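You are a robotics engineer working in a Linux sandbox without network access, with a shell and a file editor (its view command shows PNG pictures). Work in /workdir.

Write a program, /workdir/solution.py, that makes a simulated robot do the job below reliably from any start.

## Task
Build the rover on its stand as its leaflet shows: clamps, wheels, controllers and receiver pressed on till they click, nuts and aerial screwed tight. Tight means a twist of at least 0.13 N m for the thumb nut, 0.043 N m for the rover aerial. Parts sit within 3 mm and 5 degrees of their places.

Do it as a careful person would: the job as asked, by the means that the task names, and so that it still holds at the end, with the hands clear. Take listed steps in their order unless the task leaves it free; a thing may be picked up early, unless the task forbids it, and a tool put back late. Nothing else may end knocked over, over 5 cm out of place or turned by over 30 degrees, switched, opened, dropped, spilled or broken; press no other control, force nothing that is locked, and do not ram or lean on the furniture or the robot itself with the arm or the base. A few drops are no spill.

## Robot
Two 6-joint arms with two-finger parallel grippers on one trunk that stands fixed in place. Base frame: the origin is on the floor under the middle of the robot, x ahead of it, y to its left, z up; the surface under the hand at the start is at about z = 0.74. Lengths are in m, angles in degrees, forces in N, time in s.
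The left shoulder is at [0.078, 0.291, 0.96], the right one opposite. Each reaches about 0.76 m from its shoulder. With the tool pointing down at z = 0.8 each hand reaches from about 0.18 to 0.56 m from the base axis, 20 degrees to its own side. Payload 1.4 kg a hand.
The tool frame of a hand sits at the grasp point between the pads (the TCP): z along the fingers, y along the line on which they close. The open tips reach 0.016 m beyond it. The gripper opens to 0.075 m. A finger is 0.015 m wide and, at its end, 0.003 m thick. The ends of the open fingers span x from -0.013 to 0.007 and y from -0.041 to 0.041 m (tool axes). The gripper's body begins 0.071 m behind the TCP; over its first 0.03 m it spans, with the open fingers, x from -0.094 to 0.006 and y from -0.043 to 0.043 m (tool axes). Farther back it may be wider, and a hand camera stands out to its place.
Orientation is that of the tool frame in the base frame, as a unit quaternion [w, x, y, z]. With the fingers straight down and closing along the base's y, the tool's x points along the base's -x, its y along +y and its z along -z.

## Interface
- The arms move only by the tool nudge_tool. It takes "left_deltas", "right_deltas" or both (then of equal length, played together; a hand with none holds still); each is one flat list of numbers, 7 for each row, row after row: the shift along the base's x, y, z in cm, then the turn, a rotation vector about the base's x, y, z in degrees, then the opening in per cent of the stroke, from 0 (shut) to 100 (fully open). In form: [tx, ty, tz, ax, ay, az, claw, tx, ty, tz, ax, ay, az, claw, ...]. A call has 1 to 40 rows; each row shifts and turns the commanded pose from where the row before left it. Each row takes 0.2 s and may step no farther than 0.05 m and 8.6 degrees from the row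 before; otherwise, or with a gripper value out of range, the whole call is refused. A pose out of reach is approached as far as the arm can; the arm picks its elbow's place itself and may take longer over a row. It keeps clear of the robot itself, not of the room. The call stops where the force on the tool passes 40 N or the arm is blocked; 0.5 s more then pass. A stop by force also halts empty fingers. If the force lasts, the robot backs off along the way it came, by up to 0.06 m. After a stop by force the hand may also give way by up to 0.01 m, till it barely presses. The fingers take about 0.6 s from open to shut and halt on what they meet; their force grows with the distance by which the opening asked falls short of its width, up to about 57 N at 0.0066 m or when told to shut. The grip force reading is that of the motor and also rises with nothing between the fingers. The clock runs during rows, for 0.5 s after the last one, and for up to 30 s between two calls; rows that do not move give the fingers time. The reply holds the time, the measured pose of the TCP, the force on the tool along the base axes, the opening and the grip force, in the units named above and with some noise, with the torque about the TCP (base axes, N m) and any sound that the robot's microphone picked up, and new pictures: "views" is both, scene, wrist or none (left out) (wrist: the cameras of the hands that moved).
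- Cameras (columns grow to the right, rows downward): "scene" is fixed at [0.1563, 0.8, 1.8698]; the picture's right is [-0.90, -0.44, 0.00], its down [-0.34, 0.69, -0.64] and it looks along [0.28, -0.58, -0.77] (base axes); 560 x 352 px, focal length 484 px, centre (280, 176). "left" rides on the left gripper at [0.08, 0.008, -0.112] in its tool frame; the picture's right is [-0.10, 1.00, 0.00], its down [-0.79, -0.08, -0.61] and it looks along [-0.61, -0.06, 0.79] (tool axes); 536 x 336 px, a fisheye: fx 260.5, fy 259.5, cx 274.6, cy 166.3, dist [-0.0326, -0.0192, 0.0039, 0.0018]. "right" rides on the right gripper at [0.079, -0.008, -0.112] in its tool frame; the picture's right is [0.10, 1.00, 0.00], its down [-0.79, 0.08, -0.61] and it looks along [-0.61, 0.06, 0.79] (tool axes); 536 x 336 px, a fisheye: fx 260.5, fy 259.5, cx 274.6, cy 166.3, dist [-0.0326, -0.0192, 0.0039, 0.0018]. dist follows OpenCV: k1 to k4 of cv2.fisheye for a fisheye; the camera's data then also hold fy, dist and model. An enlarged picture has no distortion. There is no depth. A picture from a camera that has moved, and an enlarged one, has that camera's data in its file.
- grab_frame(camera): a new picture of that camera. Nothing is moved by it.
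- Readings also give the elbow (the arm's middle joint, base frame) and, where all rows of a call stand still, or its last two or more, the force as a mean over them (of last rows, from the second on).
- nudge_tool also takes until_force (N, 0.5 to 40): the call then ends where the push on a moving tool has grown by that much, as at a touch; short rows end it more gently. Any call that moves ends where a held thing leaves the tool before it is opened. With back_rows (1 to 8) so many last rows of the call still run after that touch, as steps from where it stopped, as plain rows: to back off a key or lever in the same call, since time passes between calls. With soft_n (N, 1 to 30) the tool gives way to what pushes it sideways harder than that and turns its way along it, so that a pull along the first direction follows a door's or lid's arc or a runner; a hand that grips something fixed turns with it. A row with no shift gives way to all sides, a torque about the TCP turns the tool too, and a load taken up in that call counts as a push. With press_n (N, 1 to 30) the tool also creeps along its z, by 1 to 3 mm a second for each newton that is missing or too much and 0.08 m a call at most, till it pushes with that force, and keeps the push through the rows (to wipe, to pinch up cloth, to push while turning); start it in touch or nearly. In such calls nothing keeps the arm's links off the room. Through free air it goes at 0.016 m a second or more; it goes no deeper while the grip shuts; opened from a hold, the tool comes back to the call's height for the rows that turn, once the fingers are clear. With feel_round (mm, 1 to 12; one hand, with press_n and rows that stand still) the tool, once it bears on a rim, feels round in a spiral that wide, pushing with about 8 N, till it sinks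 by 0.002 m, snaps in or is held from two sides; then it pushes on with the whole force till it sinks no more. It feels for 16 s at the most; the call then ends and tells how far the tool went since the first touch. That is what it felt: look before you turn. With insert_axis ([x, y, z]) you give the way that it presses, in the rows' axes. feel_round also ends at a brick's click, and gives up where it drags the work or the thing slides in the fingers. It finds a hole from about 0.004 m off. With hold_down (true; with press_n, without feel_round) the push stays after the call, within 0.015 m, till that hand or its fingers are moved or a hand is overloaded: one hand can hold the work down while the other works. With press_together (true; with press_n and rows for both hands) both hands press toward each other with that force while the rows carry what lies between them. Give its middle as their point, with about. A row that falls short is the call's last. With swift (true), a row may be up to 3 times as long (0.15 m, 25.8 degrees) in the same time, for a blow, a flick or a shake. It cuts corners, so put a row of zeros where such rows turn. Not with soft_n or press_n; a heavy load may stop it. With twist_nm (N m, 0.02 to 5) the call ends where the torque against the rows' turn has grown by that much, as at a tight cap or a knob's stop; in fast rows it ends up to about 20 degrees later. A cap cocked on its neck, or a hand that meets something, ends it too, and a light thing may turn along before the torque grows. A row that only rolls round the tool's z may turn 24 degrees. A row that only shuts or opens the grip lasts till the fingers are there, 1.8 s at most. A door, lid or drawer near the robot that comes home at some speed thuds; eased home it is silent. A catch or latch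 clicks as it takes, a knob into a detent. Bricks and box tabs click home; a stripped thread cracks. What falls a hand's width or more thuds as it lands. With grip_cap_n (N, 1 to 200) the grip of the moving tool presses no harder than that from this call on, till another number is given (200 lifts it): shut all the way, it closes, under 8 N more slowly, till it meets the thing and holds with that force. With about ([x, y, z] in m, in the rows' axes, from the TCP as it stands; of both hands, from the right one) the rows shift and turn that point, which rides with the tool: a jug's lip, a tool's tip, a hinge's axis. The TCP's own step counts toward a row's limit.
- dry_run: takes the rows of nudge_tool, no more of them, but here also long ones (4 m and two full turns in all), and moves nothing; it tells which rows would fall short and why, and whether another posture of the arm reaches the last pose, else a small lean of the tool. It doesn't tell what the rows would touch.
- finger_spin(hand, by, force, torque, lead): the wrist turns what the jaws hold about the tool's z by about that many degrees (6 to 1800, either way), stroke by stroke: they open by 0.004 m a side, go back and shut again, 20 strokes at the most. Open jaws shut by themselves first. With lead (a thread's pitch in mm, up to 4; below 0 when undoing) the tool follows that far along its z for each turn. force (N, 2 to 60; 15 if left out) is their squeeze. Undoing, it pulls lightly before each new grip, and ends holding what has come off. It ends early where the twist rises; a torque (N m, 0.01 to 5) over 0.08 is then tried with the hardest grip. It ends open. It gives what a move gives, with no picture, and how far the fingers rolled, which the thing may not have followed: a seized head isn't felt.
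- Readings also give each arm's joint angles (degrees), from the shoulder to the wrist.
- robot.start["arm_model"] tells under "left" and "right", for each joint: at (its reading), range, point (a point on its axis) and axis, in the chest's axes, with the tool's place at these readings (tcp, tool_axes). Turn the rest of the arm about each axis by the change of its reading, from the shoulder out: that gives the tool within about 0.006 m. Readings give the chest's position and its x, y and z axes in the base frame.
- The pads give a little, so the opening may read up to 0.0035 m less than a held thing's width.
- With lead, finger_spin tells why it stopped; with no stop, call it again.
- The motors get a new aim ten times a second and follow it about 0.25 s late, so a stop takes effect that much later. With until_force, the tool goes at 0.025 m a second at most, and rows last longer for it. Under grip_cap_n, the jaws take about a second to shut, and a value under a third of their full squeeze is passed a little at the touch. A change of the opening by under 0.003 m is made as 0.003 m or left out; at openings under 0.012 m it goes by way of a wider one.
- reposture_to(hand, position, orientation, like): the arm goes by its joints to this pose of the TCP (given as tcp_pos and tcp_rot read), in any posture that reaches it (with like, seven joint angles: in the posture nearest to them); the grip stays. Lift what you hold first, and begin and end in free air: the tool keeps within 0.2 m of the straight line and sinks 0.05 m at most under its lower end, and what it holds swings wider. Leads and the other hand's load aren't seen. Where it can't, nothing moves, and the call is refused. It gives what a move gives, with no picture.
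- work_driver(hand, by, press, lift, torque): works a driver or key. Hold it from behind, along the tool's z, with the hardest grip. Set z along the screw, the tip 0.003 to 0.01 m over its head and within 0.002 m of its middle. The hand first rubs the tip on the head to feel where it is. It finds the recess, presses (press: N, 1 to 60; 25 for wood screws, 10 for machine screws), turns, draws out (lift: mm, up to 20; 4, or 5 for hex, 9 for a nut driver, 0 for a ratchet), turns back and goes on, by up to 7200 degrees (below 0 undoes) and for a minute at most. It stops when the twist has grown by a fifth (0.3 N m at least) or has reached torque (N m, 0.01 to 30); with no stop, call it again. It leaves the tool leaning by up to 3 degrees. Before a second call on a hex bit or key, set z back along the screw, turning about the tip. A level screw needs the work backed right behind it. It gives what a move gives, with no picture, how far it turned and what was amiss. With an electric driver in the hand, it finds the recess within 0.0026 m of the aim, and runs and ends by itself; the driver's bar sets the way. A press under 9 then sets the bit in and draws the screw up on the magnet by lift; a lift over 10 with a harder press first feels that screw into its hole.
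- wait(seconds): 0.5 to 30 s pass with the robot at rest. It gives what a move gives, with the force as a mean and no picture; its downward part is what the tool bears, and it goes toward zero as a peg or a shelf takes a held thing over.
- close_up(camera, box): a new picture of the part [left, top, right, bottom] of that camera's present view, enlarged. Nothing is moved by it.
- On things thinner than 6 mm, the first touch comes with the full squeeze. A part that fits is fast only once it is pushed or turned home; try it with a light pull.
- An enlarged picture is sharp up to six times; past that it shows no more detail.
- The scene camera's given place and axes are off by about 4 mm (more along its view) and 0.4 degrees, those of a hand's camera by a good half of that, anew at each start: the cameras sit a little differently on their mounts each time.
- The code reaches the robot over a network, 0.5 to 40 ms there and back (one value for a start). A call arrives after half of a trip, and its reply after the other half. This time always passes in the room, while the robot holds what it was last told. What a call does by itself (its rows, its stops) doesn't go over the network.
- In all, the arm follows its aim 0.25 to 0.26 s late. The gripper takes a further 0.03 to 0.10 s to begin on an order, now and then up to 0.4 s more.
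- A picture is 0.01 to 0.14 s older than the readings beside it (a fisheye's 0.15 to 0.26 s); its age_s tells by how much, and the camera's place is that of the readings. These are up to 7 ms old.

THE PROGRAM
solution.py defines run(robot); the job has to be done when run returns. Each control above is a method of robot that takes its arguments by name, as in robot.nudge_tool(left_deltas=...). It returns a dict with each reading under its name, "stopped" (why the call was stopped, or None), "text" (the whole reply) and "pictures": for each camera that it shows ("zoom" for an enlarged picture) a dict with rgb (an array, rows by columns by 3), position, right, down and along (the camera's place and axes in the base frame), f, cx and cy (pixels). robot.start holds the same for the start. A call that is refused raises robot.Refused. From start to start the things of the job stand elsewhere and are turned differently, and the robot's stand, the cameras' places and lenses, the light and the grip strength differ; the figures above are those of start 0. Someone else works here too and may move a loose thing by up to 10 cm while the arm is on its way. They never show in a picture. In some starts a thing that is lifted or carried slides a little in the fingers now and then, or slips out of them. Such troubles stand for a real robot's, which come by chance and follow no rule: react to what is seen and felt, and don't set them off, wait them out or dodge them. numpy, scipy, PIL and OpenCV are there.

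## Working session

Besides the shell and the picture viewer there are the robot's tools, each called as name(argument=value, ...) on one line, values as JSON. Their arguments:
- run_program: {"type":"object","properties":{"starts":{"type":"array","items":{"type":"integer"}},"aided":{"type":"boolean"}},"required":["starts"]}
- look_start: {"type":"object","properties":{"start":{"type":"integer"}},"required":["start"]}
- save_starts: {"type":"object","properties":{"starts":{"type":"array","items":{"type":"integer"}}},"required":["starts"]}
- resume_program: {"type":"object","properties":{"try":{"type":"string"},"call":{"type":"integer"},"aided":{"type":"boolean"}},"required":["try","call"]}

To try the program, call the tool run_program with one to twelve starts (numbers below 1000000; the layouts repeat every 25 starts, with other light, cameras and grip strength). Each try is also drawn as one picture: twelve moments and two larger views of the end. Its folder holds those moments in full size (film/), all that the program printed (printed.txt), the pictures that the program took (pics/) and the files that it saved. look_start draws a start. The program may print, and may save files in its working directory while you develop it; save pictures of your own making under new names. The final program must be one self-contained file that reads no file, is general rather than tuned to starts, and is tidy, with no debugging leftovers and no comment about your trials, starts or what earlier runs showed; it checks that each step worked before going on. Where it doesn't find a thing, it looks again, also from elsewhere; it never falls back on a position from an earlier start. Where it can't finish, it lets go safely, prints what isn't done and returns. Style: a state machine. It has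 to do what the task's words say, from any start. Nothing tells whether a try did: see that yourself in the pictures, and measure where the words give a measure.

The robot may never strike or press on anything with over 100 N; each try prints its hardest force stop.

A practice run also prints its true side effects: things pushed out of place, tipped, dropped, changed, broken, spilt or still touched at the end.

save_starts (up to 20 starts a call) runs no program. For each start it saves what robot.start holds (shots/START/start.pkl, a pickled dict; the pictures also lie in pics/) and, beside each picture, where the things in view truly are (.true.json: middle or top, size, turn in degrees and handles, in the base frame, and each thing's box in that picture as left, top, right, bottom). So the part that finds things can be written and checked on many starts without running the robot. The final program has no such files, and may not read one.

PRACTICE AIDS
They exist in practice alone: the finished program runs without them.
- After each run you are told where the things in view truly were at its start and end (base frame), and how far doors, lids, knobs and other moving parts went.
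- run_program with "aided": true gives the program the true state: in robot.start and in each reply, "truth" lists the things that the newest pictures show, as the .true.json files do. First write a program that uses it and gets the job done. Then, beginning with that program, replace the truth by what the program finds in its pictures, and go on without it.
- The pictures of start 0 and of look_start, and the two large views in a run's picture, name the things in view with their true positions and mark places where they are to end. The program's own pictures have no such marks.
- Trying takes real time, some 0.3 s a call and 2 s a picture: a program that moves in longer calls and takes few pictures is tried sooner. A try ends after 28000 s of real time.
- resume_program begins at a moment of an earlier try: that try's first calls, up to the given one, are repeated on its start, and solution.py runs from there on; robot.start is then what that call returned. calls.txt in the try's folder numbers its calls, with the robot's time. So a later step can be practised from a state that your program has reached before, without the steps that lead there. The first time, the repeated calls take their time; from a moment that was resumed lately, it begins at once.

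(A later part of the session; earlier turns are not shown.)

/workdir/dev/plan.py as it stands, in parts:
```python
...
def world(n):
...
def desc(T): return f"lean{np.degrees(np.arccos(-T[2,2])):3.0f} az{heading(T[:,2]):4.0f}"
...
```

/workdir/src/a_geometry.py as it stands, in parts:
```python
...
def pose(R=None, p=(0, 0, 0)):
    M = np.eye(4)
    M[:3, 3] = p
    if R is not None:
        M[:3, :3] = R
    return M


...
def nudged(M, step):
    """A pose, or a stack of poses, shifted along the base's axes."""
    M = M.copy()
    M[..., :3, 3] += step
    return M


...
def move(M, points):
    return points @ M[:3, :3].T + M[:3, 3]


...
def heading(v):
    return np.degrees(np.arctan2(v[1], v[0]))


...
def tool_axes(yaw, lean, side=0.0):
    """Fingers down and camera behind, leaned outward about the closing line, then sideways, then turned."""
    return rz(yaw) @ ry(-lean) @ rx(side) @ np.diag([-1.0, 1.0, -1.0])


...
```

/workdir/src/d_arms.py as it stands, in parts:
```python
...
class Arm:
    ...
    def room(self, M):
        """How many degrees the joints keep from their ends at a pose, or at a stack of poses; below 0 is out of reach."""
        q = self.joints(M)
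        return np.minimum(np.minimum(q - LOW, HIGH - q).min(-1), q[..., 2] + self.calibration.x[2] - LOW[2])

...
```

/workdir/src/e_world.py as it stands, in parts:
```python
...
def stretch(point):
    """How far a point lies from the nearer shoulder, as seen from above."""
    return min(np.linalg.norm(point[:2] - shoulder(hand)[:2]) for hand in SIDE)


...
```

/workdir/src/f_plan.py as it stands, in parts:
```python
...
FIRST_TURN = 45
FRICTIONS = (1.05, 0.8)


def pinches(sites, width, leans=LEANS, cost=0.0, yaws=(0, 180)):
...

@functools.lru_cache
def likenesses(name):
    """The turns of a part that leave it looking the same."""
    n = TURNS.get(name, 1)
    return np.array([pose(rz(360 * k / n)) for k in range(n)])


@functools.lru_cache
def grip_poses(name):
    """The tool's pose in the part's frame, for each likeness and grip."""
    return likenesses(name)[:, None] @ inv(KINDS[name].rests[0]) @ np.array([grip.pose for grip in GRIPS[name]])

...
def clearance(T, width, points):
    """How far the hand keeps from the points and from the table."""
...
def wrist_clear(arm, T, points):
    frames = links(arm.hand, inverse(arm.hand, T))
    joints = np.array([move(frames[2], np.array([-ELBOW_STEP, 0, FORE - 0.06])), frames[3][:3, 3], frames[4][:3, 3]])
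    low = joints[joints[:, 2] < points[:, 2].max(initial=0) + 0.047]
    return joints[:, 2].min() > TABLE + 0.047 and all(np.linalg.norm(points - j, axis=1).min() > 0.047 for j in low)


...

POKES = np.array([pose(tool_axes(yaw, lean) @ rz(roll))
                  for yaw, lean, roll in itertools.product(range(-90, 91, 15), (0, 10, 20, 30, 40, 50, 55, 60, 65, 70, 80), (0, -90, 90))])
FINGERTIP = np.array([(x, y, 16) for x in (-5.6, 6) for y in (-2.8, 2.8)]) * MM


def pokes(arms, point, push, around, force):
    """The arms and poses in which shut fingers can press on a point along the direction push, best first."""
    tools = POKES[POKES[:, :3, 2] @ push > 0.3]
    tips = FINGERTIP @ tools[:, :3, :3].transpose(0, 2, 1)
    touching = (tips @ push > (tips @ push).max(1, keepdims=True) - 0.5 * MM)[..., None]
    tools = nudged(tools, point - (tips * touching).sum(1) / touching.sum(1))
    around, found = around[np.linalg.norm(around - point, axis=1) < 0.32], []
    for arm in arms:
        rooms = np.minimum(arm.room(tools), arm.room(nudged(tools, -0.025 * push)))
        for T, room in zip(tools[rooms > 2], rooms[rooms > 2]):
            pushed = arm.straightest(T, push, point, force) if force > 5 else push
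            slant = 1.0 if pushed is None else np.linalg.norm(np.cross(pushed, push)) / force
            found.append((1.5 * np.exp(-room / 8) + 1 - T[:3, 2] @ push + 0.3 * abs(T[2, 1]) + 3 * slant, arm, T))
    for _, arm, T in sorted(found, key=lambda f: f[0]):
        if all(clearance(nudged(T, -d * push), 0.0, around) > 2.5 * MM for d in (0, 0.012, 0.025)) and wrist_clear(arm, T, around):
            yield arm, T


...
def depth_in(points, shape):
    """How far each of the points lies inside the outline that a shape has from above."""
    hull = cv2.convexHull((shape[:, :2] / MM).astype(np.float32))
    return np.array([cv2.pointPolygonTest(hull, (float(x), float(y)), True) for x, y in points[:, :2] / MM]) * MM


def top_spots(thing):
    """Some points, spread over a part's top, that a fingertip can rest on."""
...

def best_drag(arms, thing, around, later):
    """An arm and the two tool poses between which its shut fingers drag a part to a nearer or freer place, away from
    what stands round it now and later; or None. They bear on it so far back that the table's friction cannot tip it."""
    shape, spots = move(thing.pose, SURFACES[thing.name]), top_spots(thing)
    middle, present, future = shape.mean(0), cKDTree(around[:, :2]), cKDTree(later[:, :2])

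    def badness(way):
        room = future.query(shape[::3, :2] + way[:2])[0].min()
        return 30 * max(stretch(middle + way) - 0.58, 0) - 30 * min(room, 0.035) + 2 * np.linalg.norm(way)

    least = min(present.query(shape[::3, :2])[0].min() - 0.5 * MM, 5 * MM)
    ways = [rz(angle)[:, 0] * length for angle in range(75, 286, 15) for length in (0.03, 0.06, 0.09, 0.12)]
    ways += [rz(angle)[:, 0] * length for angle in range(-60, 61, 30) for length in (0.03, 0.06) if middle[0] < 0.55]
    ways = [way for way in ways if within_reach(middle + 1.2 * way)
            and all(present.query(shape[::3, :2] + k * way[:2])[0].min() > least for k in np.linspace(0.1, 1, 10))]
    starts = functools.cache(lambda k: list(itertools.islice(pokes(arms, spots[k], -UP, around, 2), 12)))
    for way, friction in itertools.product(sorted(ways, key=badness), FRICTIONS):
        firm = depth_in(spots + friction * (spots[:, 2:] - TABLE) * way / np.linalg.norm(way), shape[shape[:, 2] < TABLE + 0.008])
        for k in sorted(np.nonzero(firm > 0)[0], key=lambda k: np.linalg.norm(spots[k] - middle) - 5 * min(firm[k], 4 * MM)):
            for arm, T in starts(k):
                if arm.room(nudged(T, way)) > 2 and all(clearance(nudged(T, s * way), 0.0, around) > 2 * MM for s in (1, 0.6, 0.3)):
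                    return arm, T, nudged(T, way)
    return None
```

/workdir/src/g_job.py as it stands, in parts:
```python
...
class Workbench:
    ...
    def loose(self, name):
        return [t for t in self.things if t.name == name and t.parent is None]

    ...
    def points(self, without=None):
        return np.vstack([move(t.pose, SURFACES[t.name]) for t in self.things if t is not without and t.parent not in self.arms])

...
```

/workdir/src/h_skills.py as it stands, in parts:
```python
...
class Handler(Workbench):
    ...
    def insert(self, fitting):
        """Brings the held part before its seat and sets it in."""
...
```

```bash
cd /workdir; cat src/i_machine.py dev/harness.py dev/plan.py dev/m.py
```

```text
from h_skills import *  #dev


# ---------------------------------------------------------------- the state machine

MOST_STATES_A_STEP = 60


class Builder(Handler):
    """Each state is a method that does one stage of the work and returns the name of the next state."""

    def __init__(self, robot):
        super().__init__(robot)
        self.state, self.visits, self.tidied = 'survey', 0, []
        self.seat = self.carry = self.fitting = self.watcher = self.chosen = self.last_seen = None
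        self.fastenings = self.searches = 0

    def run(self):
        while self.state != 'end':
            self.visits += 1
            if self.visits == MOST_STATES_A_STEP:
                self.state = 'finish'
            say('STATE', self.state, self.seat and self.seats.index(self.seat), self.seat and self.seat.name); checkpoint(self, self.state)  #dev
            try:
                self.state = getattr(self, 'do_' + self.state)()
            except (Trouble, self.robot.Refused) as trouble:
                say('TROUBLE', trouble)  #dev
                print(f'Setback: {trouble}')
                self.state = 'recover' if self.visits < MOST_STATES_A_STEP else 'end'
        undone = [seat.name for seat in self.seats if not seat.done]
        print('Not done: ' + ', '.join(undone) if undone else 'The rover is built.')

    def forget(self, thing):
        self.things.remove(thing)
        self.last_seen, self.chosen = thing.pose[:3, 3], None
        if thing.home in self.things and not any(t.home is thing.home for t in self.loose(thing.name)):
            self.things.remove(thing.home)
        return 'search'

    def do_survey(self):
        self.look_from_above()
        if not self.frame:
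            self.look_from_above()
        return 'calibrate' if self.frame else 'finish'

    def do_calibrate(self):
        for arm in self.arms:
            if len(arm.calibration.sights) < 4 and self.calibrate(arm) < 4 and self.calibrate(arm) < 2:
                return 'finish'
        self.sweep(KINDS)
        return 'tidy'

    def do_tidy(self):
        """While the chassis is bare, parts are dragged clear that could not be reached later."""
        self.visits, self.searches = 0, 0
        parts = [t for t in self.things if t.name in GRIPS and t.rest is not None and t.name != 'wheel']
        for thing in sorted(parts, key=lambda t: stretch(t.pose[:3, 3])):
            if self.tidied.count(thing.name) < 8 and self.awkward(thing):
                self.tidied.append(thing.name)
                self.chosen = thing
                return 'drag'
        return 'choose'

    def do_choose(self):
        self.seat = next((seat for seat in self.seats if not seat.done), None)
        self.visits, self.fastenings, self.searches, self.chosen = 0, 0, 0, None
        return 'plan' if self.seat else 'finish'

    def do_search(self):
        names = [self.seat.name] if self.seat else self.missing()
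        if self.last_seen is not None:
            self.look_round(self.last_seen)
        self.last_seen, self.searches = None, self.searches + 1
        if self.searches % 2 == 0:
            self.sweep(names)
        if set(names) & set(self.missing()):
            self.look_from_above()
        self.sweep(names)
        return 'plan' if not self.seat or self.loose(self.seat.name) else 'finish'

    def do_plan(self):
        if not self.seat:
            return 'tidy'
        parts = self.loose(self.seat.name)
        if not parts:
            return 'search'
        self.carry = self.chosen and self.route([self.chosen], self.seat) or self.route(parts, self.seat)
        if not self.carry:
            self.chosen = min(parts, key=lambda t: stretch(t.pose[:3, 3]))
            lying = all(t.rest is not None for t in parts)
            return 'drag' if lying and any(target.can_take(self.arms) for target in self.targets(self.seat)) else 'finish'
        thing, inspected = self.carry.take.thing, self.carry.take.thing is self.chosen
        say('   ROUTE', self.carry.arm.hand, self.carry.take.width / MM, 'staged' if self.carry.staged else '', self.carry.cost, thing.pose[:3, 3] / MM)  #dev
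        self.chosen = thing
        return 'take' if inspected and thing.spread < 3 else 'inspect'

    def do_inspect(self):
        return 'plan' if self.inspect(self.chosen, self.carry) else self.forget(self.chosen)

    def do_drag(self):
        if self.chosen.spread > 3:
            return 'plan' if self.inspect(self.chosen) else self.forget(self.chosen)
        self.drag(self.chosen)
        return self.forget(self.chosen)

    def do_take(self):
        if not self.take(self.carry.arm, self.carry.take):
            return self.forget(self.chosen)
        return 'stage' if self.carry.staged else 'fit'

    def do_stage(self):
        self.lay_down(self.carry.arm, self.carry.leave)
        self.chosen.home, self.chosen.rest = None, KINDS[self.chosen.name].rests[0]
        return 'plan'

    def do_fit(self):
        arm, seat = self.carry.arm, self.seat
        self.fitting = fitting = Fitting(arm, seat, self.carry.leave.part, self.base_of(seat).pose)
        arm.clicked = False
        self.insert(fitting)
        if seat.finish == 'click' and not arm.clicked:
            arm.press(arm.pose, -fitting.way, fitting.thing.pose[:3, 3])
        if seat.finish == 'screw':
            fitting.start_thread()
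        seat.thing, seat.fast, self.watcher, self.fitting = arm.load, arm.clicked or seat.finish == 'rest', arm, None
        self.let_go(arm, self.carry.leave.opening, self.chassis)
        return 'check'

    def do_check(self):
        seat, thing = self.seat, self.seat.thing
        misfit = self.misfit(seat, self.watcher)
        for arm, M in [] if misfit else self.viewpoints(move(thing.pose, SURFACES[thing.name][::9]), thing)[:4]:
            if not misfit:
                self.travel(arm, M, 2)
                misfit = self.misfit(seat, arm)
        if not misfit:
            seat.thing = None
            return self.forget(thing)
        proud, aside, lean = misfit
        if seat.fast and abs(proud) < 2.4 and aside < 2.6 and lean < 4.5:
            seat.done = True
            self.frame += [thing] if thing.name == 'deck' else []
            return 'choose'
        if proud < 14 and aside < 6 and self.fastenings < 3:
            return 'fasten'
        if seat.fast and seat.finish != 'rest':
            return 'finish'
        thing.put(thing.pose)
        thing.home, thing.rest, seat.thing, self.chosen, self.fastenings = None, None, None, thing, 0
        return 'plan'

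    def do_fasten(self):
        seat = self.seat
        self.fastenings += 1
        if seat.finish == 'screw':
            self.watcher, seat.fast = self.screw(seat)
        else:
            self.watcher = self.poke(seat, (2, 4) if seat.finish == 'rest' else PRESSES)
            seat.fast |= self.watcher.clicked
        return 'check'

    def do_recover(self):
        """Frees the hands: a part that is still held goes back to where it was taken, or to its staging place."""
        if min(len(arm.calibration.sights) for arm in self.arms) < 4:
            return 'survey'
        arm, fitting, self.fitting = self.carry and self.carry.arm, self.fitting, None
        if arm and arm.load:
            thing = arm.load
            arm.send([], 3)
            if arm.width < 0.55 * self.carry.take.width:
                thing.put(thing.pose)
                arm.load, thing.home = None, None
                self.back_off()
                return self.forget(thing)
            if fitting and fitting.height() < self.seat.rim + 0.004:
                arm.line(nudged(arm.pose, fitting.way * (self.seat.rim + 0.006 - fitting.height())), 0.005)
            if self.carry.staged:
                return 'stage'
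            self.lay_down(arm, self.carry.take)
        else:
            self.back_off()
        return 'check' if self.seat and self.seat.thing else 'plan'

    def back_off(self):
        for arm in self.arms:
            if arm.pose[2, 3] < TABLE + 0.12 and not arm.load:
                arm.open_to(min(arm.width + 0.008, STROKE))
                arm.line(nudged(arm.pose, HOVER * way_out(arm.pose)), 0.008, 2)

    def do_finish(self):
        for arm in self.arms:
            if arm.load:
                self.lay_down(arm, self.carry.leave if self.carry.staged else self.carry.take)
        self.back_off()
        for arm in self.arms:
            self.park(arm)
        return 'end'


def run(robot):
    Builder(robot).run()
"""Development only: traces, checkpoints."""
import re,sys,os,pickle,time,builtins,json
sys.path.insert(0,'/workdir/src'); sys.path.insert(0,'/workdir/dev')
from dv import *
class Link:
    def __init__(s,robot,calls=0): s.robot=robot; s.calls=calls; s.start=robot.start; s.Refused=robot.Refused; s.t=robot.start['t']; s.log=[]
    def __getattr__(s,name):
        if name.startswith('__'): raise AttributeError(name)
        def call(**k):
            r=getattr(s.robot,name)(**k); s.calls+=1; s.t=r.get('t',s.t)
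            if r.get('stopped'): say('   !',name,'stopped:',r.get('stopped'))
            for line in str(r.get('text','')).split('\n'):
                bare=re.sub(r'[-\d.]+','#',line)[:200]
                if not re.match('t:|left|right|chest|truth|stopped|# times',bare): say('   TEXT',line[:300])
            if r.get('truth'): H.truth=r['truth']
            return r
        return call
    def __reduce__(s): return (int,(s.calls,))
H=SimpleNamespace(truth=[],lines=set(),link=None,n=0,pictures=True)
def say(*a):
    with open('log.txt','a') as f: print(f'[{H.link.calls} {H.link.t:.0f}s]' if H.link else '',*[np.round(x,2) if isinstance(x,(float,np.ndarray,np.floating)) else x for x in a],file=f)
def trace(tag,view,fit,solids,others,guess,sure=0.0):
    H.n+=1; name=f'{H.link.calls:04d}_{tag}' if H.link else f'x{H.n}_{tag}'
    while os.path.exists(f'tr/{name}.jpg'): name=name[:4]+'x'+name[4:]
    d=gap_(view.pose@guess,view.pose@fit.pose)
    say('  see',tag,'found',fit.found,'sure',sure,'surprise',round(fit.surprise,1),'moved',d)
    if H.pictures:
        os.makedirs('tr',exist_ok=True)
        Image.fromarray(draw(view,[(solids,fit.pose)],others,scale=1,text=f'{name} {fit.found:.2f}')).save(f'tr/{name}.jpg',quality=88)
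        pickle.dump(dict(rgb=view.rgb,f=view.f,centre=view.centre,pose=view.pose,fit=fit.pose,guess=guess,tool=getattr(view,'tool',None),width=getattr(view,'width',None)),open(f'tr/{name}.pkl','wb'))
def gap_(A,B): return np.r_[turn_vector(B[:3,:3]@A[:3,:3].T),(B[:3,3]-A[:3,3])/MM]
def keep(name,x): pickle.dump(x,open(name+'.pkl','wb'))
def checkpoint(job,label):
    os.makedirs('ck',exist_ok=True); pickle.dump(job,open(f'ck/{H.link.calls:04d}_{label}.pkl','wb'))
builtins.say,builtins.trace,builtins.keep,builtins.checkpoint=say,trace,keep,checkpoint
def start_no(): return int(os.getcwd().split('_start')[1].split('_')[0].split('/')[0])
def truth(*names):
    for t in H.truth:
        if any(n in str(t.get('name')) for n in names): say('   TRUTH',{k:v for k,v in t.items() if k not in('size','box','handles','boxes')})
def begin(robot,cls):
    """A fresh job, or the one saved at the moment that this run resumes from."""
    if robot.start['t']>0:
        best=None
        for f in sorted(glob.glob('/workdir/runs/*/ck/*.pkl'),key=os.path.getmtime):
            if f.split('/')[3].split('_start')[1].split('_')[0]==os.getcwd().split('_start')[1].split('_')[0] and f.split('/')[3][:3]+'/'+f.split('/')[-1][:4] in open('/workdir/dev/resume.txt').read().split(): best=f
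        job=pickle.load(open(best,'rb')); H.link=Link(robot,job.robot); job.robot=H.link
        for a in job.arms: a.robot=H.link
        say('resumed',best)
        return job
    H.link=Link(robot); return cls(H.link)
from harness import *
from i_machine import *
import g_job
builtins.say=lambda *a:None
class Fake:
    def __init__(s,n): s.start=pickle.load(open(f'/workdir/shots/{n}/start.pkl','rb'))
def world(n):
    f=f'/tmp/world{n}.pkl'
    if os.path.exists(f): return pickle.load(open(f,'rb'))
    w=Builder(Fake(n)); w.park=lambda a:None
    rgb,ff,c,P=pickle.load(open(sorted(glob.glob(f'/workdir/runs/*_start{n}/overview.pkl'))[-1],'rb'))
    g_job.overview=lambda r:View(rgb,ff,c,P); builtins.keep=lambda *a:None
    t0=time.time(); w.look_from_above(); print('survey',time.time()-t0,w.missing()); del w.park; w.robot=None
    for a in w.arms: a.robot=None
    pickle.dump(w,open(f,'wb')); return w
def desc(T): return f"lean{np.degrees(np.arccos(-T[2,2])):3.0f} az{heading(T[:,2]):4.0f}"
def frc(a,T,push,pt):
    F=[(f,a.straightest(T,push,pt,f)) for f in PRESSES]; F=[(f,np.linalg.norm(np.cross(v,push))/f) for f,v in F if v is not None]
    return f'{max(f for f,s in F if s<0.01)}/{F[-1][0]}N@{F[-1][1]:.2f}'
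def tidy(w):
    tried=[]
    while 1:
        t0=time.time()
        parts=[t for t in w.things if t.name in GRIPS and t.rest is not None and t.name!='wheel']
        t=next((t for t in sorted(parts,key=lambda t:stretch(t.pose[:3,3])) if tried.count(t.name)<4 and w.awkward(t)),None)
        if t is None: print(f'tidy done {time.time()-t0:.1f}s'); return
        tried.append(t.name); d=best_drag(w.arms,t,w.points(t),w.later_points(t))
        print(f' TIDY {t.name} {np.round(t.pose[:2,3]*1000)} {time.time()-t0:.1f}s',d and f'{d[0].hand[0]} {desc(d[1])} {np.round((d[2]-d[1])[:2,3]*1000)}',flush=True)
        if d: t.put(nudged(t.pose,(d[2]-d[1])[:3,3]))
        else: tried+=[t.name]*4
if __name__=='__main__':
  for n in sys.argv[1:]:
    w=world(int(n)); print('start',n,w.chassis.pose[:2,3]*1000)
    w.seats=leaflet(); tidy(w)
    for p in w.seats[:int(os.environ.get('UPTO',99))]:
        t0=time.time(); line=''; ts=w.loose(p.name)
        if not ts: print(p.name,'missing'); continue
        for k in range(4):
            c=w.route(ts,p)
            if c is None:
                t=ts[0]; d=best_drag(w.arms,t,w.points(t),w.later_points(t)); line+=f' DRAG{t.pose[:2,3]*1000}'
                if d is None: line+=' NONE'; break
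                t.put(nudged(t.pose,(d[2]-d[1])[:3,3])); line+=f' {d[0].hand[0]} {desc(d[1])} {(d[2]-d[1])[:2,3]*1000}'; continue
            t=c.take.thing; ts=[t]
            line+=f" | {c.arm.hand[0]} w{c.take.width*1000:.0f} {desc(c.take.tool)} > {desc(c.leave.tool)} {'stage' if c.staged else 'fit'} {c.cost:.1f}"
            t.put(c.leave.part); t.home=None; t.rest=KINDS[t.name].rests[0]
            if not c.staged: break
        t.put(w.base_of(p).pose@p.home,w.chassis)
        p.done=True
        if p.name=='deck': w.frame.append(t)
        if p.finish in('poke','click'):
            way=w.chassis.pose[:3,:3]@p.way; pt=t.pose[:3,3]+way*(move(pose(t.pose[:3,:3]),SURFACES[t.name])@way).max()
            k=next(pokes(w.arms,pt,-way,w.points(t),26),None); line+=' poke '+(f'{k[0].hand[0]} {desc(k[1])} {frc(*k,-way,pt)}' if k else 'NONE')
            if c and p.finish=='click': line+=' hand '+frc(c.arm,c.leave.tool,-way,t.pose[:3,3])
        if p.finish=='screw':
            a,T=best_arc(w.arms,Station(p.name,t.pose,w.points(t),UP)); line+=f' arc {a and a.hand[0]} {15*len(T)-15} {len(T) and desc(T[0])}'
        print(f'{p.name:10s}{time.time()-t0:4.1f}s',line,flush=True)
from dv import *
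# montage of trace pictures: m.py cols size files...
cols,size=int(sys.argv[1]),int(sys.argv[2])
montage([np.array(Image.open(f).convert('RGB')) for f in sys.argv[3:]],cols,size=size)
```

```bash
cd /workdir; cat > /tmp/t8.py <<'EOF'
import sys; sys.path.insert(0,'/workdir/dev')
from plan import *
w=world(8)
for t in w.things: print(t.name,np.round(t.pose[:3,3]*1000),round(heading(t.pose[:,0])), round(stretch(t.pose[:3,3])*1000))
t=max(w.loose('controller'),key=lambda t:t.pose[0,3])
around=w.points(t); 
spots=top_spots(t)
for s in spots:
    ps=list(itertools.islice(pokes(w.arms,s,-UP,around,2),12))
    print(np.round(s*1000),len(ps),[desc(p[1])+p[0].hand[0] for p in ps[:3]])
EOF
python /tmp/t8.py; nproc; free -g
```

```text
chassis [ 600. -111.  772.] 0 572
rack [ 546. -394.  740.] 1 495
wheel [ 547. -421.  772.] -179 502
wheel [ 546. -369.  772.] -179 491
rack [561. 192. 740.] 1 512
wheel [561. 166. 772.] 1 519
wheel [560. 218. 772.] 1 507
deck [ 451. -545.  740.] 140 462
battery [ 684. -262.  740.] 172 625
holder [686. 309. 740.] 20 626
aerial [686. 309. 743.] 20 626
clamp [ 426. -279.  748.] 177 366
clamp [ 411. -106.  748.] 2 401
motor [519.  38. 750.] 38 528
nut [353. 212. 740.] 6 306
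motor [ 574. -250.  750.] 118 516
motor [669.  39. 750.] 15 662
receiver [548. 298. 740.] -35 488
motor [ 522. -283.  750.] 84 463
nut [ 420. -373.  740.] -5 367
controller [ 485. -198.  740.] 140 437
controller [734. -86. 740.] 120 707
[734. -86. 756.] 0 []
[ 734. -100.  756.] 0 []
[734. -72. 756.] 0 []
[722. -80. 756.] 0 []
[746. -92. 756.] 0 []
[726. -86. 756.] 0 []
[730. -92. 756.] 0 []
[730. -80. 756.] 0 []
[738. -92. 756.] 0 []
[738. -80. 756.] 0 []
[742. -86. 756.] 0 []
[726. -76. 756.] 0 []
[742. -96. 756.] 0 []
2
               total        used        free      shared  buff/cache   available
Mem:               3           0           3           0           0           3
Swap:              0           0           0
```

```bash
cd /workdir; cat >> /tmp/t8.py <<'EOF'
print('----')
for s in spots[[0,3,5,1,2]]:
  for arm in w.arms:
    res=[]
    for yaw,lean,roll in itertools.product(range(-90,91,10),range(0,81,5),(0,-30,30,-60,60,-90,90,-115,115)):
        R=tool_axes(yaw,lean)@rz(roll); tips=FINGERTIP@R.T; low=tips[:,2]<tips[:,2].min()+0.5*MM
        T=pose(R,s-tips[low].mean(0))
        r=arm.room(T)
        if r>0:
            c=min(clearance(nudged(T,d*UP),0.0,around) for d in (0,0.012))
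            res.append((round(c/MM,1),round(float(r),1),round(float(arm.room(nudged(T,0.025*UP))),1),yaw,lean,roll,wrist_clear(arm,T,around)))
    res.sort(reverse=True)
    print(np.round(s*1000),arm.hand,len(res),res[:6])
EOF
python /tmp/t8.py | sed -n '/----/,$p'
```

```text
----
[734. -86. 756.] left 0 []
[734. -86. 756.] right 387 [(np.float64(-3.0), 4.1, 4.6, 20, 50, 60, True), (np.float64(-5.1), 11.1, 11.4, 20, 50, -60, True), (np.float64(-7.0), 4.3, 5.7, -20, 60, 30, True), (np.float64(-7.1), 6.5, 8.1, 30, 55, 60, True), (np.float64(-7.7), 15.1, 15.4, 10, 50, 60, True), (np.float64(-7.9), 4.3, 5.1, 20, 45, 90, True)]
[722. -80. 756.] left 28 [(np.float64(-14.4), 6.6, 13.5, -20, 70, -90, True), (np.float64(-15.1), 9.1, 16.4, -20, 75, -90, True), (np.float64(-16.4), 6.9, 16.1, -20, 80, -90, False), (np.float64(-17.0), 7.9, 14.3, -20, 75, -60, True), (np.float64(-17.0), 6.7, 13.3, -50, 75, 60, True), (np.float64(-17.5), 6.9, 13.5, -10, 75, -60, True)]
[722. -80. 756.] right 445 [(np.float64(-3.6), 20.6, 20.8, 20, 50, -60, True), (np.float64(-3.8), 8.2, 8.6, 10, 50, -60, True), (np.float64(-5.4), 15.6, 16.4, -20, 60, 30, True), (np.float64(-5.5), 11.2, 10.7, 30, 50, -30, True), (np.float64(-5.6), 19.4, 20.3, 30, 55, 60, True), (np.float64(-6.1), 23.2, 23.7, -20, 55, 60, True)]
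[726. -86. 756.] left 0 []
[726. -86. 756.] right 437 [(np.float64(-2.2), 6.3, 6.7, 10, 50, -60, True), (np.float64(-5.2), 19.2, 19.5, 20, 50, -60, True), (np.float64(-5.7), 15.2, 15.5, 20, 50, 60, True), (np.float64(-6.9), 16.6, 17.7, 30, 55, 60, True), (np.float64(-6.9), 1.6, 0.4, 10, 45, 60, True), (np.float64(-7.3), 4.4, 5.6, 50, 60, 0, True)]
[ 734. -100.  756.] left 0 []
[ 734. -100.  756.] right 411 [(np.float64(-2.4), 9.2, 9.7, 20, 45, 90, True), (np.float64(-2.8), 9.1, 9.5, 20, 50, 60, True), (np.float64(-3.4), 18.7, 19.0, 10, 50, 60, True), (np.float64(-3.7), 2.6, 3.1, 10, 50, -60, True), (np.float64(-6.7), 24.1, 25.0, 20, 55, 60, True), (np.float64(-7.3), 17.6, 18.4, 40, 60, 0, True)]
[734. -72. 756.] left 0 []
[734. -72. 756.] right 359 [(np.float64(-2.8), 2.1, 2.7, 20, 50, -60, True), (np.float64(-3.5), 0.8, 3.3, 30, 55, 60, True), (np.float64(-5.9), 16.5, 17.5, -10, 60, 30, True), (np.float64(-6.7), 21.0, 21.9, 20, 55, -60, True), (np.float64(-7.4), 11.7, 12.0, 30, 50, -60, True), (np.float64(-8.5), 2.9, 3.8, 20, 45, -90, True)]
```

```bash
cd /workdir; ls runs | tail -20; ls runs/018*/ runs/018*/film | head -40; cat dev/dv.py
```

```text
013_start5
013_start8
013_start9
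014_start5
015_start2
015_start3
015_start4
015_start5
015_start8
015_start9
016_start3
016_start4
016_start9
017_start10
017_start2
017_start3
017_start4
017_start5
017_start9
018_start3
runs/018_start3/:
calls.txt
ck
film
film.png
log.txt
pics
printed.txt
solution.py
tr

runs/018_start3/film:
00_0s.png
01_33s.png
02_56s.png
03_74s.png
04_97s.png
05_116s.png
06_131s.png
07_154s.png
08_204s.png
09_247s.png
10_297s.png
11_338s.png
import sys,os,pickle,glob,time,json
sys.path.insert(0,'/workdir/src')
from c_vision import *
from PIL import Image
np.set_printoptions(precision=2,suppress=True,linewidth=200)
def load(n):
    p=pickle.load(open(n if n.endswith('.pkl') else n+'.pkl','rb')); v=view_of(p); v.p=p; return v
def draw(view, bodies, others=(), scale=2, gamma=0.65, text=''):
    im = cv2.resize((255 * (view.rgb / 255.) ** gamma).astype(np.uint8), None, fx=scale, fy=scale, interpolation=cv2.INTER_CUBIC)
    for i, (solids, M) in enumerate(bodies):
        if not any(s.seen for s in solids): continue
        pts = outline(view, solids, M, [b for j, b in enumerate(bodies) if j != i] + list(others), 600)[0]
        for u in (view.pixel(move(M, pts)) + 0.5) * scale - 0.5:
            cv2.circle(im, (int(u[0] * 16), int(u[1] * 16)), 8*scale, [(0, 255, 0), (255, 0, 255), (0, 255, 255)][i % 3], -1, cv2.LINE_AA, 4)
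    im=np.ascontiguousarray(im[::-1, ::-1]) if im.shape[0] == im.shape[1] else im
    cv2.putText(im,text,(5,16*scale),0,0.5*scale,(255,255,0),scale)
    return im
def montage(ims,cols,out='/tmp/a.png',size=None):
    if size: ims=[cv2.resize(i,None,fx=size/max(i.shape[:2]),fy=size/max(i.shape[:2]),interpolation=cv2.INTER_AREA) for i in ims]
    h=max(i.shape[0] for i in ims); w=max(i.shape[1] for i in ims); rows=(len(ims)+cols-1)//cols; im=np.zeros((rows*h,cols*w,3),np.uint8)
    for k,a in enumerate(ims): im[k//cols*h:k//cols*h+a.shape[0],k%cols*w:k%cols*w+a.shape[1]]=a
    Image.fromarray(im).save(out)
```

```bash
cd /workdir; python dev/m.py 3 660 runs/017_start3/film/0[2-7]*.png
```

```text
(no output)
```

View /tmp/a.png

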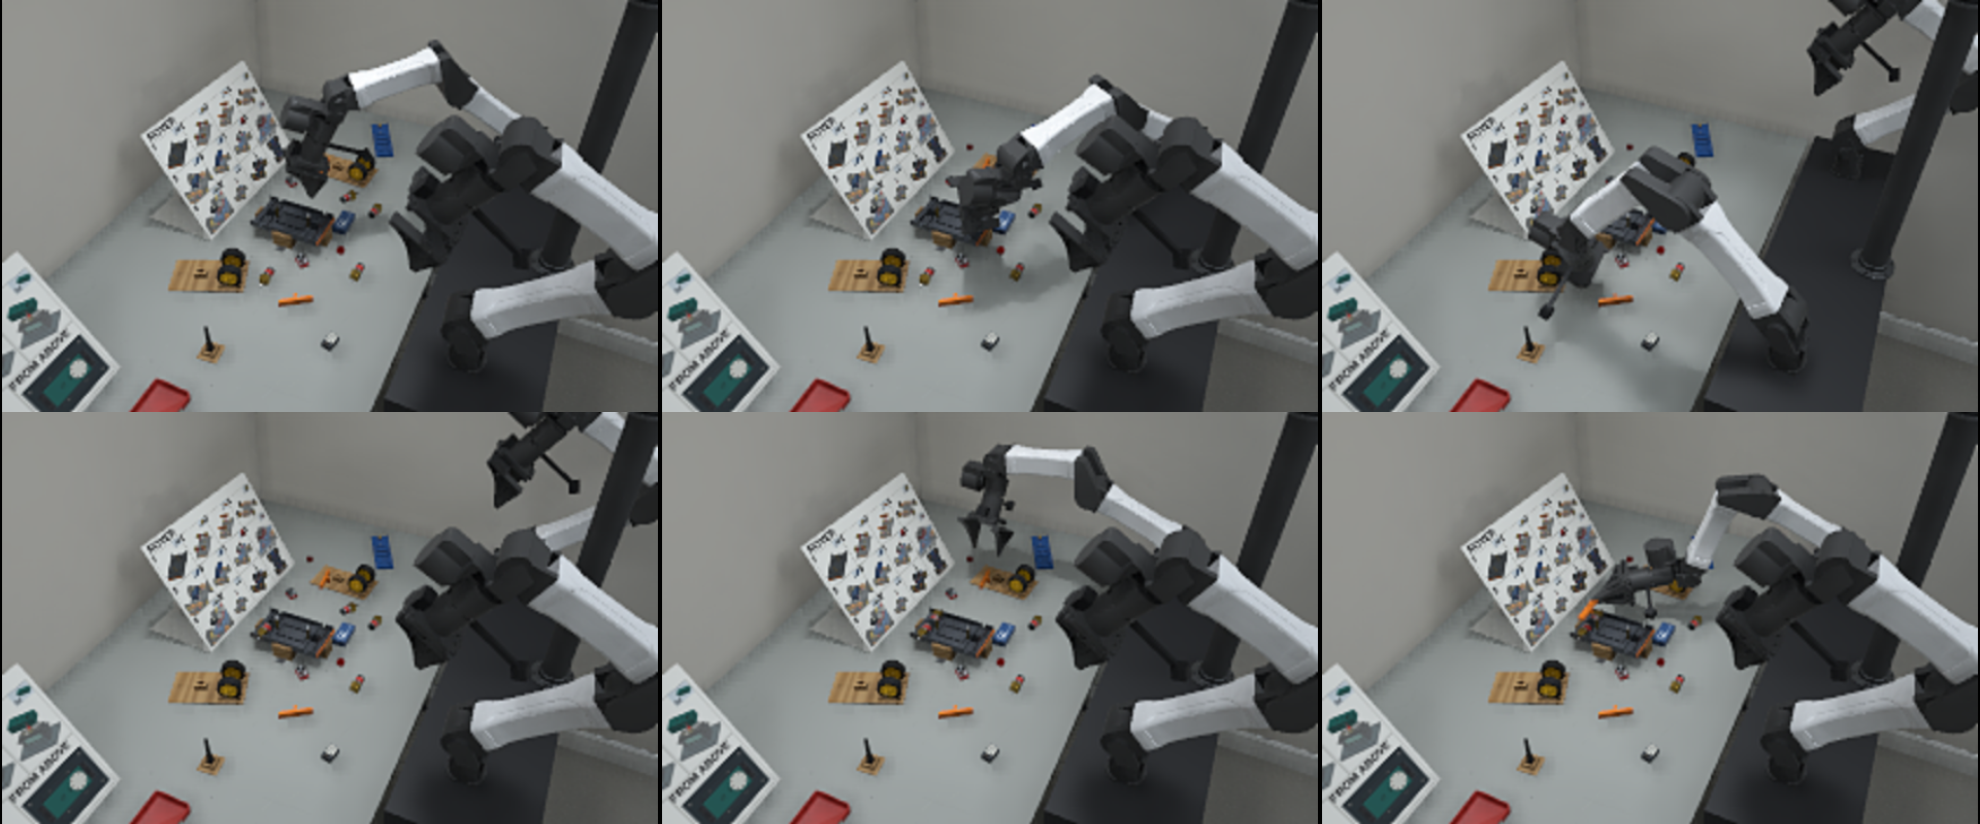

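```bash
cd /workdir; python - <<'EOF'
import re
p='src/f_plan.py'; s=open(p).read()
old=s[s.index("POKES = np.array("):s.index("FINGERTIP =")]
new='''@functools.lru_cache
def poke_axes(fine):
    """The ways in which the tool may stand for pressing; the fine ones are for tight places."""
    if fine:
        grid = range(-70, 71, 5), np.arange(30, 71, 2.5), range(-105, 106, 15)
    else:
        grid = range(-90, 91, 15), (0, 10, 20, 30, 40, 50, 55, 60, 65, 70, 80), (0, -90, 90)
    return np.array([pose(tool_axes(yaw, lean) @ rz(roll)) for yaw, lean, roll in itertools.product(*grid)])


'''
s=s.replace(old,new)
s=s.replace('''FINGERTIP = np.array([(x, y, 16) for x in (-5.6, 6) for y in (-2.8, 2.8)]) * MM


def pokes(arms, point, push, around, force):''','''def pokes(arms, point, push, around, force, fine=False):''')
s=s.replace("FRICTIONS = (1.05, 0.8)\n","FRICTIONS = (1.05, 0.8)\nFINGERTIP = np.array([(x, y, 16) for x in (-5.6, 6) for y in (-2.8, 2.8)]) * MM\n")
s=s.replace("    tools = POKES[POKES[:, :3, 2] @ push > 0.3]\n","    tools, margin = poke_axes(fine)[poke_axes(fine)[:, :3, 2] @ push > 0.3], (-1.5 if fine else 2.5) * MM\n")
s=s.replace("around) > 2.5 * MM for d in (0, 0.012, 0.025))","around) > margin for d in (0, 0.012, 0.025))")
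s=s.replace("def best_drag(arms, thing, around, later):","def best_drag(arms, thing, around, later, fine=False):")
s=s.replace("pokes(arms, spots[k], -UP, around, 2), 12)))","pokes(arms, spots[k], -UP, around, 2, fine), 12)))")
s=s.replace('''                if arm.room(nudged(T, way)) > 2 and all(clearance(nudged(T, s * way), 0.0, around) > 2 * MM for s in (1, 0.6, 0.3)):
                    return arm, T, nudged(T, way)
    return None''','''                path = [nudged(T, s * way) for s in (1, 0.8, 0.6, 0.4, 0.2, 0.1)]
                if arm.room(path[0]) > 2 and all(clearance(M, 0.0, around) > (-2 if fine else 2) * MM for M in path):
                    return arm, T, path[0]
    return None if fine else best_drag(arms, thing, around, later, True)''')
open(p,'w').write(s)
EOF
time UPTO=0 python dev/plan.py 8
```

```text
start 8 [ 599.51 -111.41]
 TIDY controller [734. -86.] 59.4s None
tidy done 0.6s
real	1m0.565s
user	1m59.597s
sys	0m0.172s
```

```bash
cd /workdir; cat > /tmp/t8.py <<'EOF'
import sys; sys.path.insert(0,'/workdir/dev')
from plan import *
w=world(8)
t=max(w.loose('controller'),key=lambda t:t.pose[0,3])
around=w.points(t); 
spots=top_spots(t)
shape=move(t.pose,SURFACES[t.name])
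for s in spots:
    t0=time.time()
    ps=list(itertools.islice(pokes(w.arms,s,-UP,around,2,True),12))
    print(np.round(s*1000),len(ps),[desc(p[1])+p[0].hand[0]+f' {clearance(p[1],0.0,around)/MM:.1f}' for p in ps[:4]],round(time.time()-t0,1))
    for a,T in ps[:1]:
        for way in [(0,-60,0),(-15,-58,0),(0,60,0)]:
            way=np.array(way)*MM
            print('    ',way/MM,[round(clearance(nudged(T,k*way),0.0,around)/MM,1) for k in (0.1,0.2,0.4,0.6,0.8,1)],a.room(nudged(T,way)),depth_in(s[None]+0.8*(s[2]-TABLE)*way/0.06,shape[shape[:,2]<TABLE+0.008])/MM)
EOF
OMP_NUM_THREADS=1 python /tmp/t8.py
```

```text
[734. -86. 756.] 1 ['lean 50 az  15r 0.4'] 4.9
     [  0. -60.   0.] [np.float64(-3.5), np.float64(-9.0), np.float64(-18.7), np.float64(-20.0), np.float64(-19.5), np.float64(-15.4)] 25.997350457573738 [4.09]
     [-15. -58.   0.] [np.float64(-3.4), np.float64(-8.9), np.float64(-19.7), np.float64(-17.3), np.float64(-12.8), np.float64(-8.3)] 35.18428816101342 [1.61]
     [ 0. 60.  0.] [np.float64(-0.9), np.float64(-3.2), np.float64(-7.7), np.float64(-0.9), np.float64(-0.2), np.float64(-6.7)] -8.23921488820876 [4.09]
[ 734. -100.  756.] 4 ['lean 48 az  15r -0.8', 'lean 48 az  10r -0.3', 'lean 48 az  15r 0.0', 'lean 45 az  15r 0.5'] 5.0
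     [  0. -60.   0.] [np.float64(-2.0), np.float64(-4.0), np.float64(-5.7), np.float64(-4.3), np.float64(-2.8), np.float64(7.9)] 23.350936060372327 [-8.5]
     [-15. -58.   0.] [np.float64(-2.8), np.float64(-3.7), np.float64(-5.8), np.float64(-7.0), np.float64(-7.4), np.float64(-0.2)] 33.70195904041003 [-8.08]
     [ 0. 60.  0.] [np.float64(-3.4), np.float64(-4.5), np.float64(-12.0), np.float64(-13.8), np.float64(-10.1), np.float64(-6.4)] -8.23921488820876 [10.26]
[734. -72. 756.] 0 [] 4.3
[722. -80. 756.] 1 ['lean 48 az  25r -0.2'] 6.1
     [  0. -60.   0.] [np.float64(-5.3), np.float64(-10.3), np.float64(-15.6), np.float64(-11.8), np.float64(-8.1), np.float64(-4.4)] 25.535813860528975 [-3.25]
     [-15. -58.   0.] [np.float64(-5.3), np.float64(-10.4), np.float64(-11.8), np.float64(-6.9), np.float64(-4.5), np.float64(-2.7)] 34.979979658159095 [-5.88]
     [ 0. 60.  0.] [np.float64(-2.5), np.float64(-5.1), np.float64(-8.0), np.float64(-1.8), np.float64(-0.2), np.float64(-2.3)] -8.23921488820876 [-7.11]
[746. -92. 756.] 0 [] 3.7
[726. -86. 756.] 1 ['lean 50 az  15r -1.0'] 5.9
     [  0. -60.   0.] [np.float64(-4.2), np.float64(-9.7), np.float64(-19.3), np.float64(-17.8), np.float64(-15.4), np.float64(-13.0)] 31.366267907298706 [-2.74]
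     [-15. -58.   0.] [np.float64(-4.1), np.float64(-9.6), np.float64(-15.9), np.float64(-11.3), np.float64(-7.4), np.float64(-7.9)] 39.55447440489137 [-5.37]
     [ 0. 60.  0.] [np.float64(-3.0), np.float64(-4.5), np.float64(-8.4), np.float64(-1.6), np.float64(3.3), np.float64(-2.8)] -8.23921488820876 [0.1]
[730. -92. 756.] 1 ['lean 50 az  10r -0.1'] 5.5
     [  0. -60.   0.] [np.float64(-3.4), np.float64(-8.0), np.float64(-18.9), np.float64(-20.0), np.float64(-19.7), np.float64(-16.6)] 26.700545154291284 [-2.22]
     [-15. -58.   0.] [np.float64(-3.5), np.float64(-8.2), np.float64(-18.3), np.float64(-15.2), np.float64(-11.4), np.float64(-7.6)] 35.69250366361893 [-4.85]
     [ 0. 60.  0.] [np.float64(-1.5), np.float64(-3.5), np.float64(-7.6), np.float64(-3.4), np.float64(2.3), np.float64(-0.6)] -8.23921488820876 [7.31]
[730. -80. 756.] 0 [] 5.2
[738. -92. 756.] 0 [] 4.5
[738. -80. 756.] 0 [] 4.1
[742. -86. 756.] 0 [] 3.9
[726. -76. 756.] 1 ['lean 48 az  25r -1.4'] 5.3
     [  0. -60.   0.] [np.float64(-6.0), np.float64(-11.6), np.float64(-19.5), np.float64(-15.8), np.float64(-12.0), np.float64(-8.3)] 27.83888287698953 [2.21]
     [-15. -58.   0.] [np.float64(-5.7), np.float64(-11.0), np.float64(-15.7), np.float64(-10.1), np.float64(-7.2), np.float64(-8.9)] 36.75349505379286 [-0.42]
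     [ 0. 60.  0.] [np.float64(-2.4), np.float64(-4.2), np.float64(-7.1), np.float64(-3.3), np.float64(1.0), np.float64(-6.2)] -8.23921488820876 [-8.59]
[742. -96. 756.] 0 [] 4.1
```

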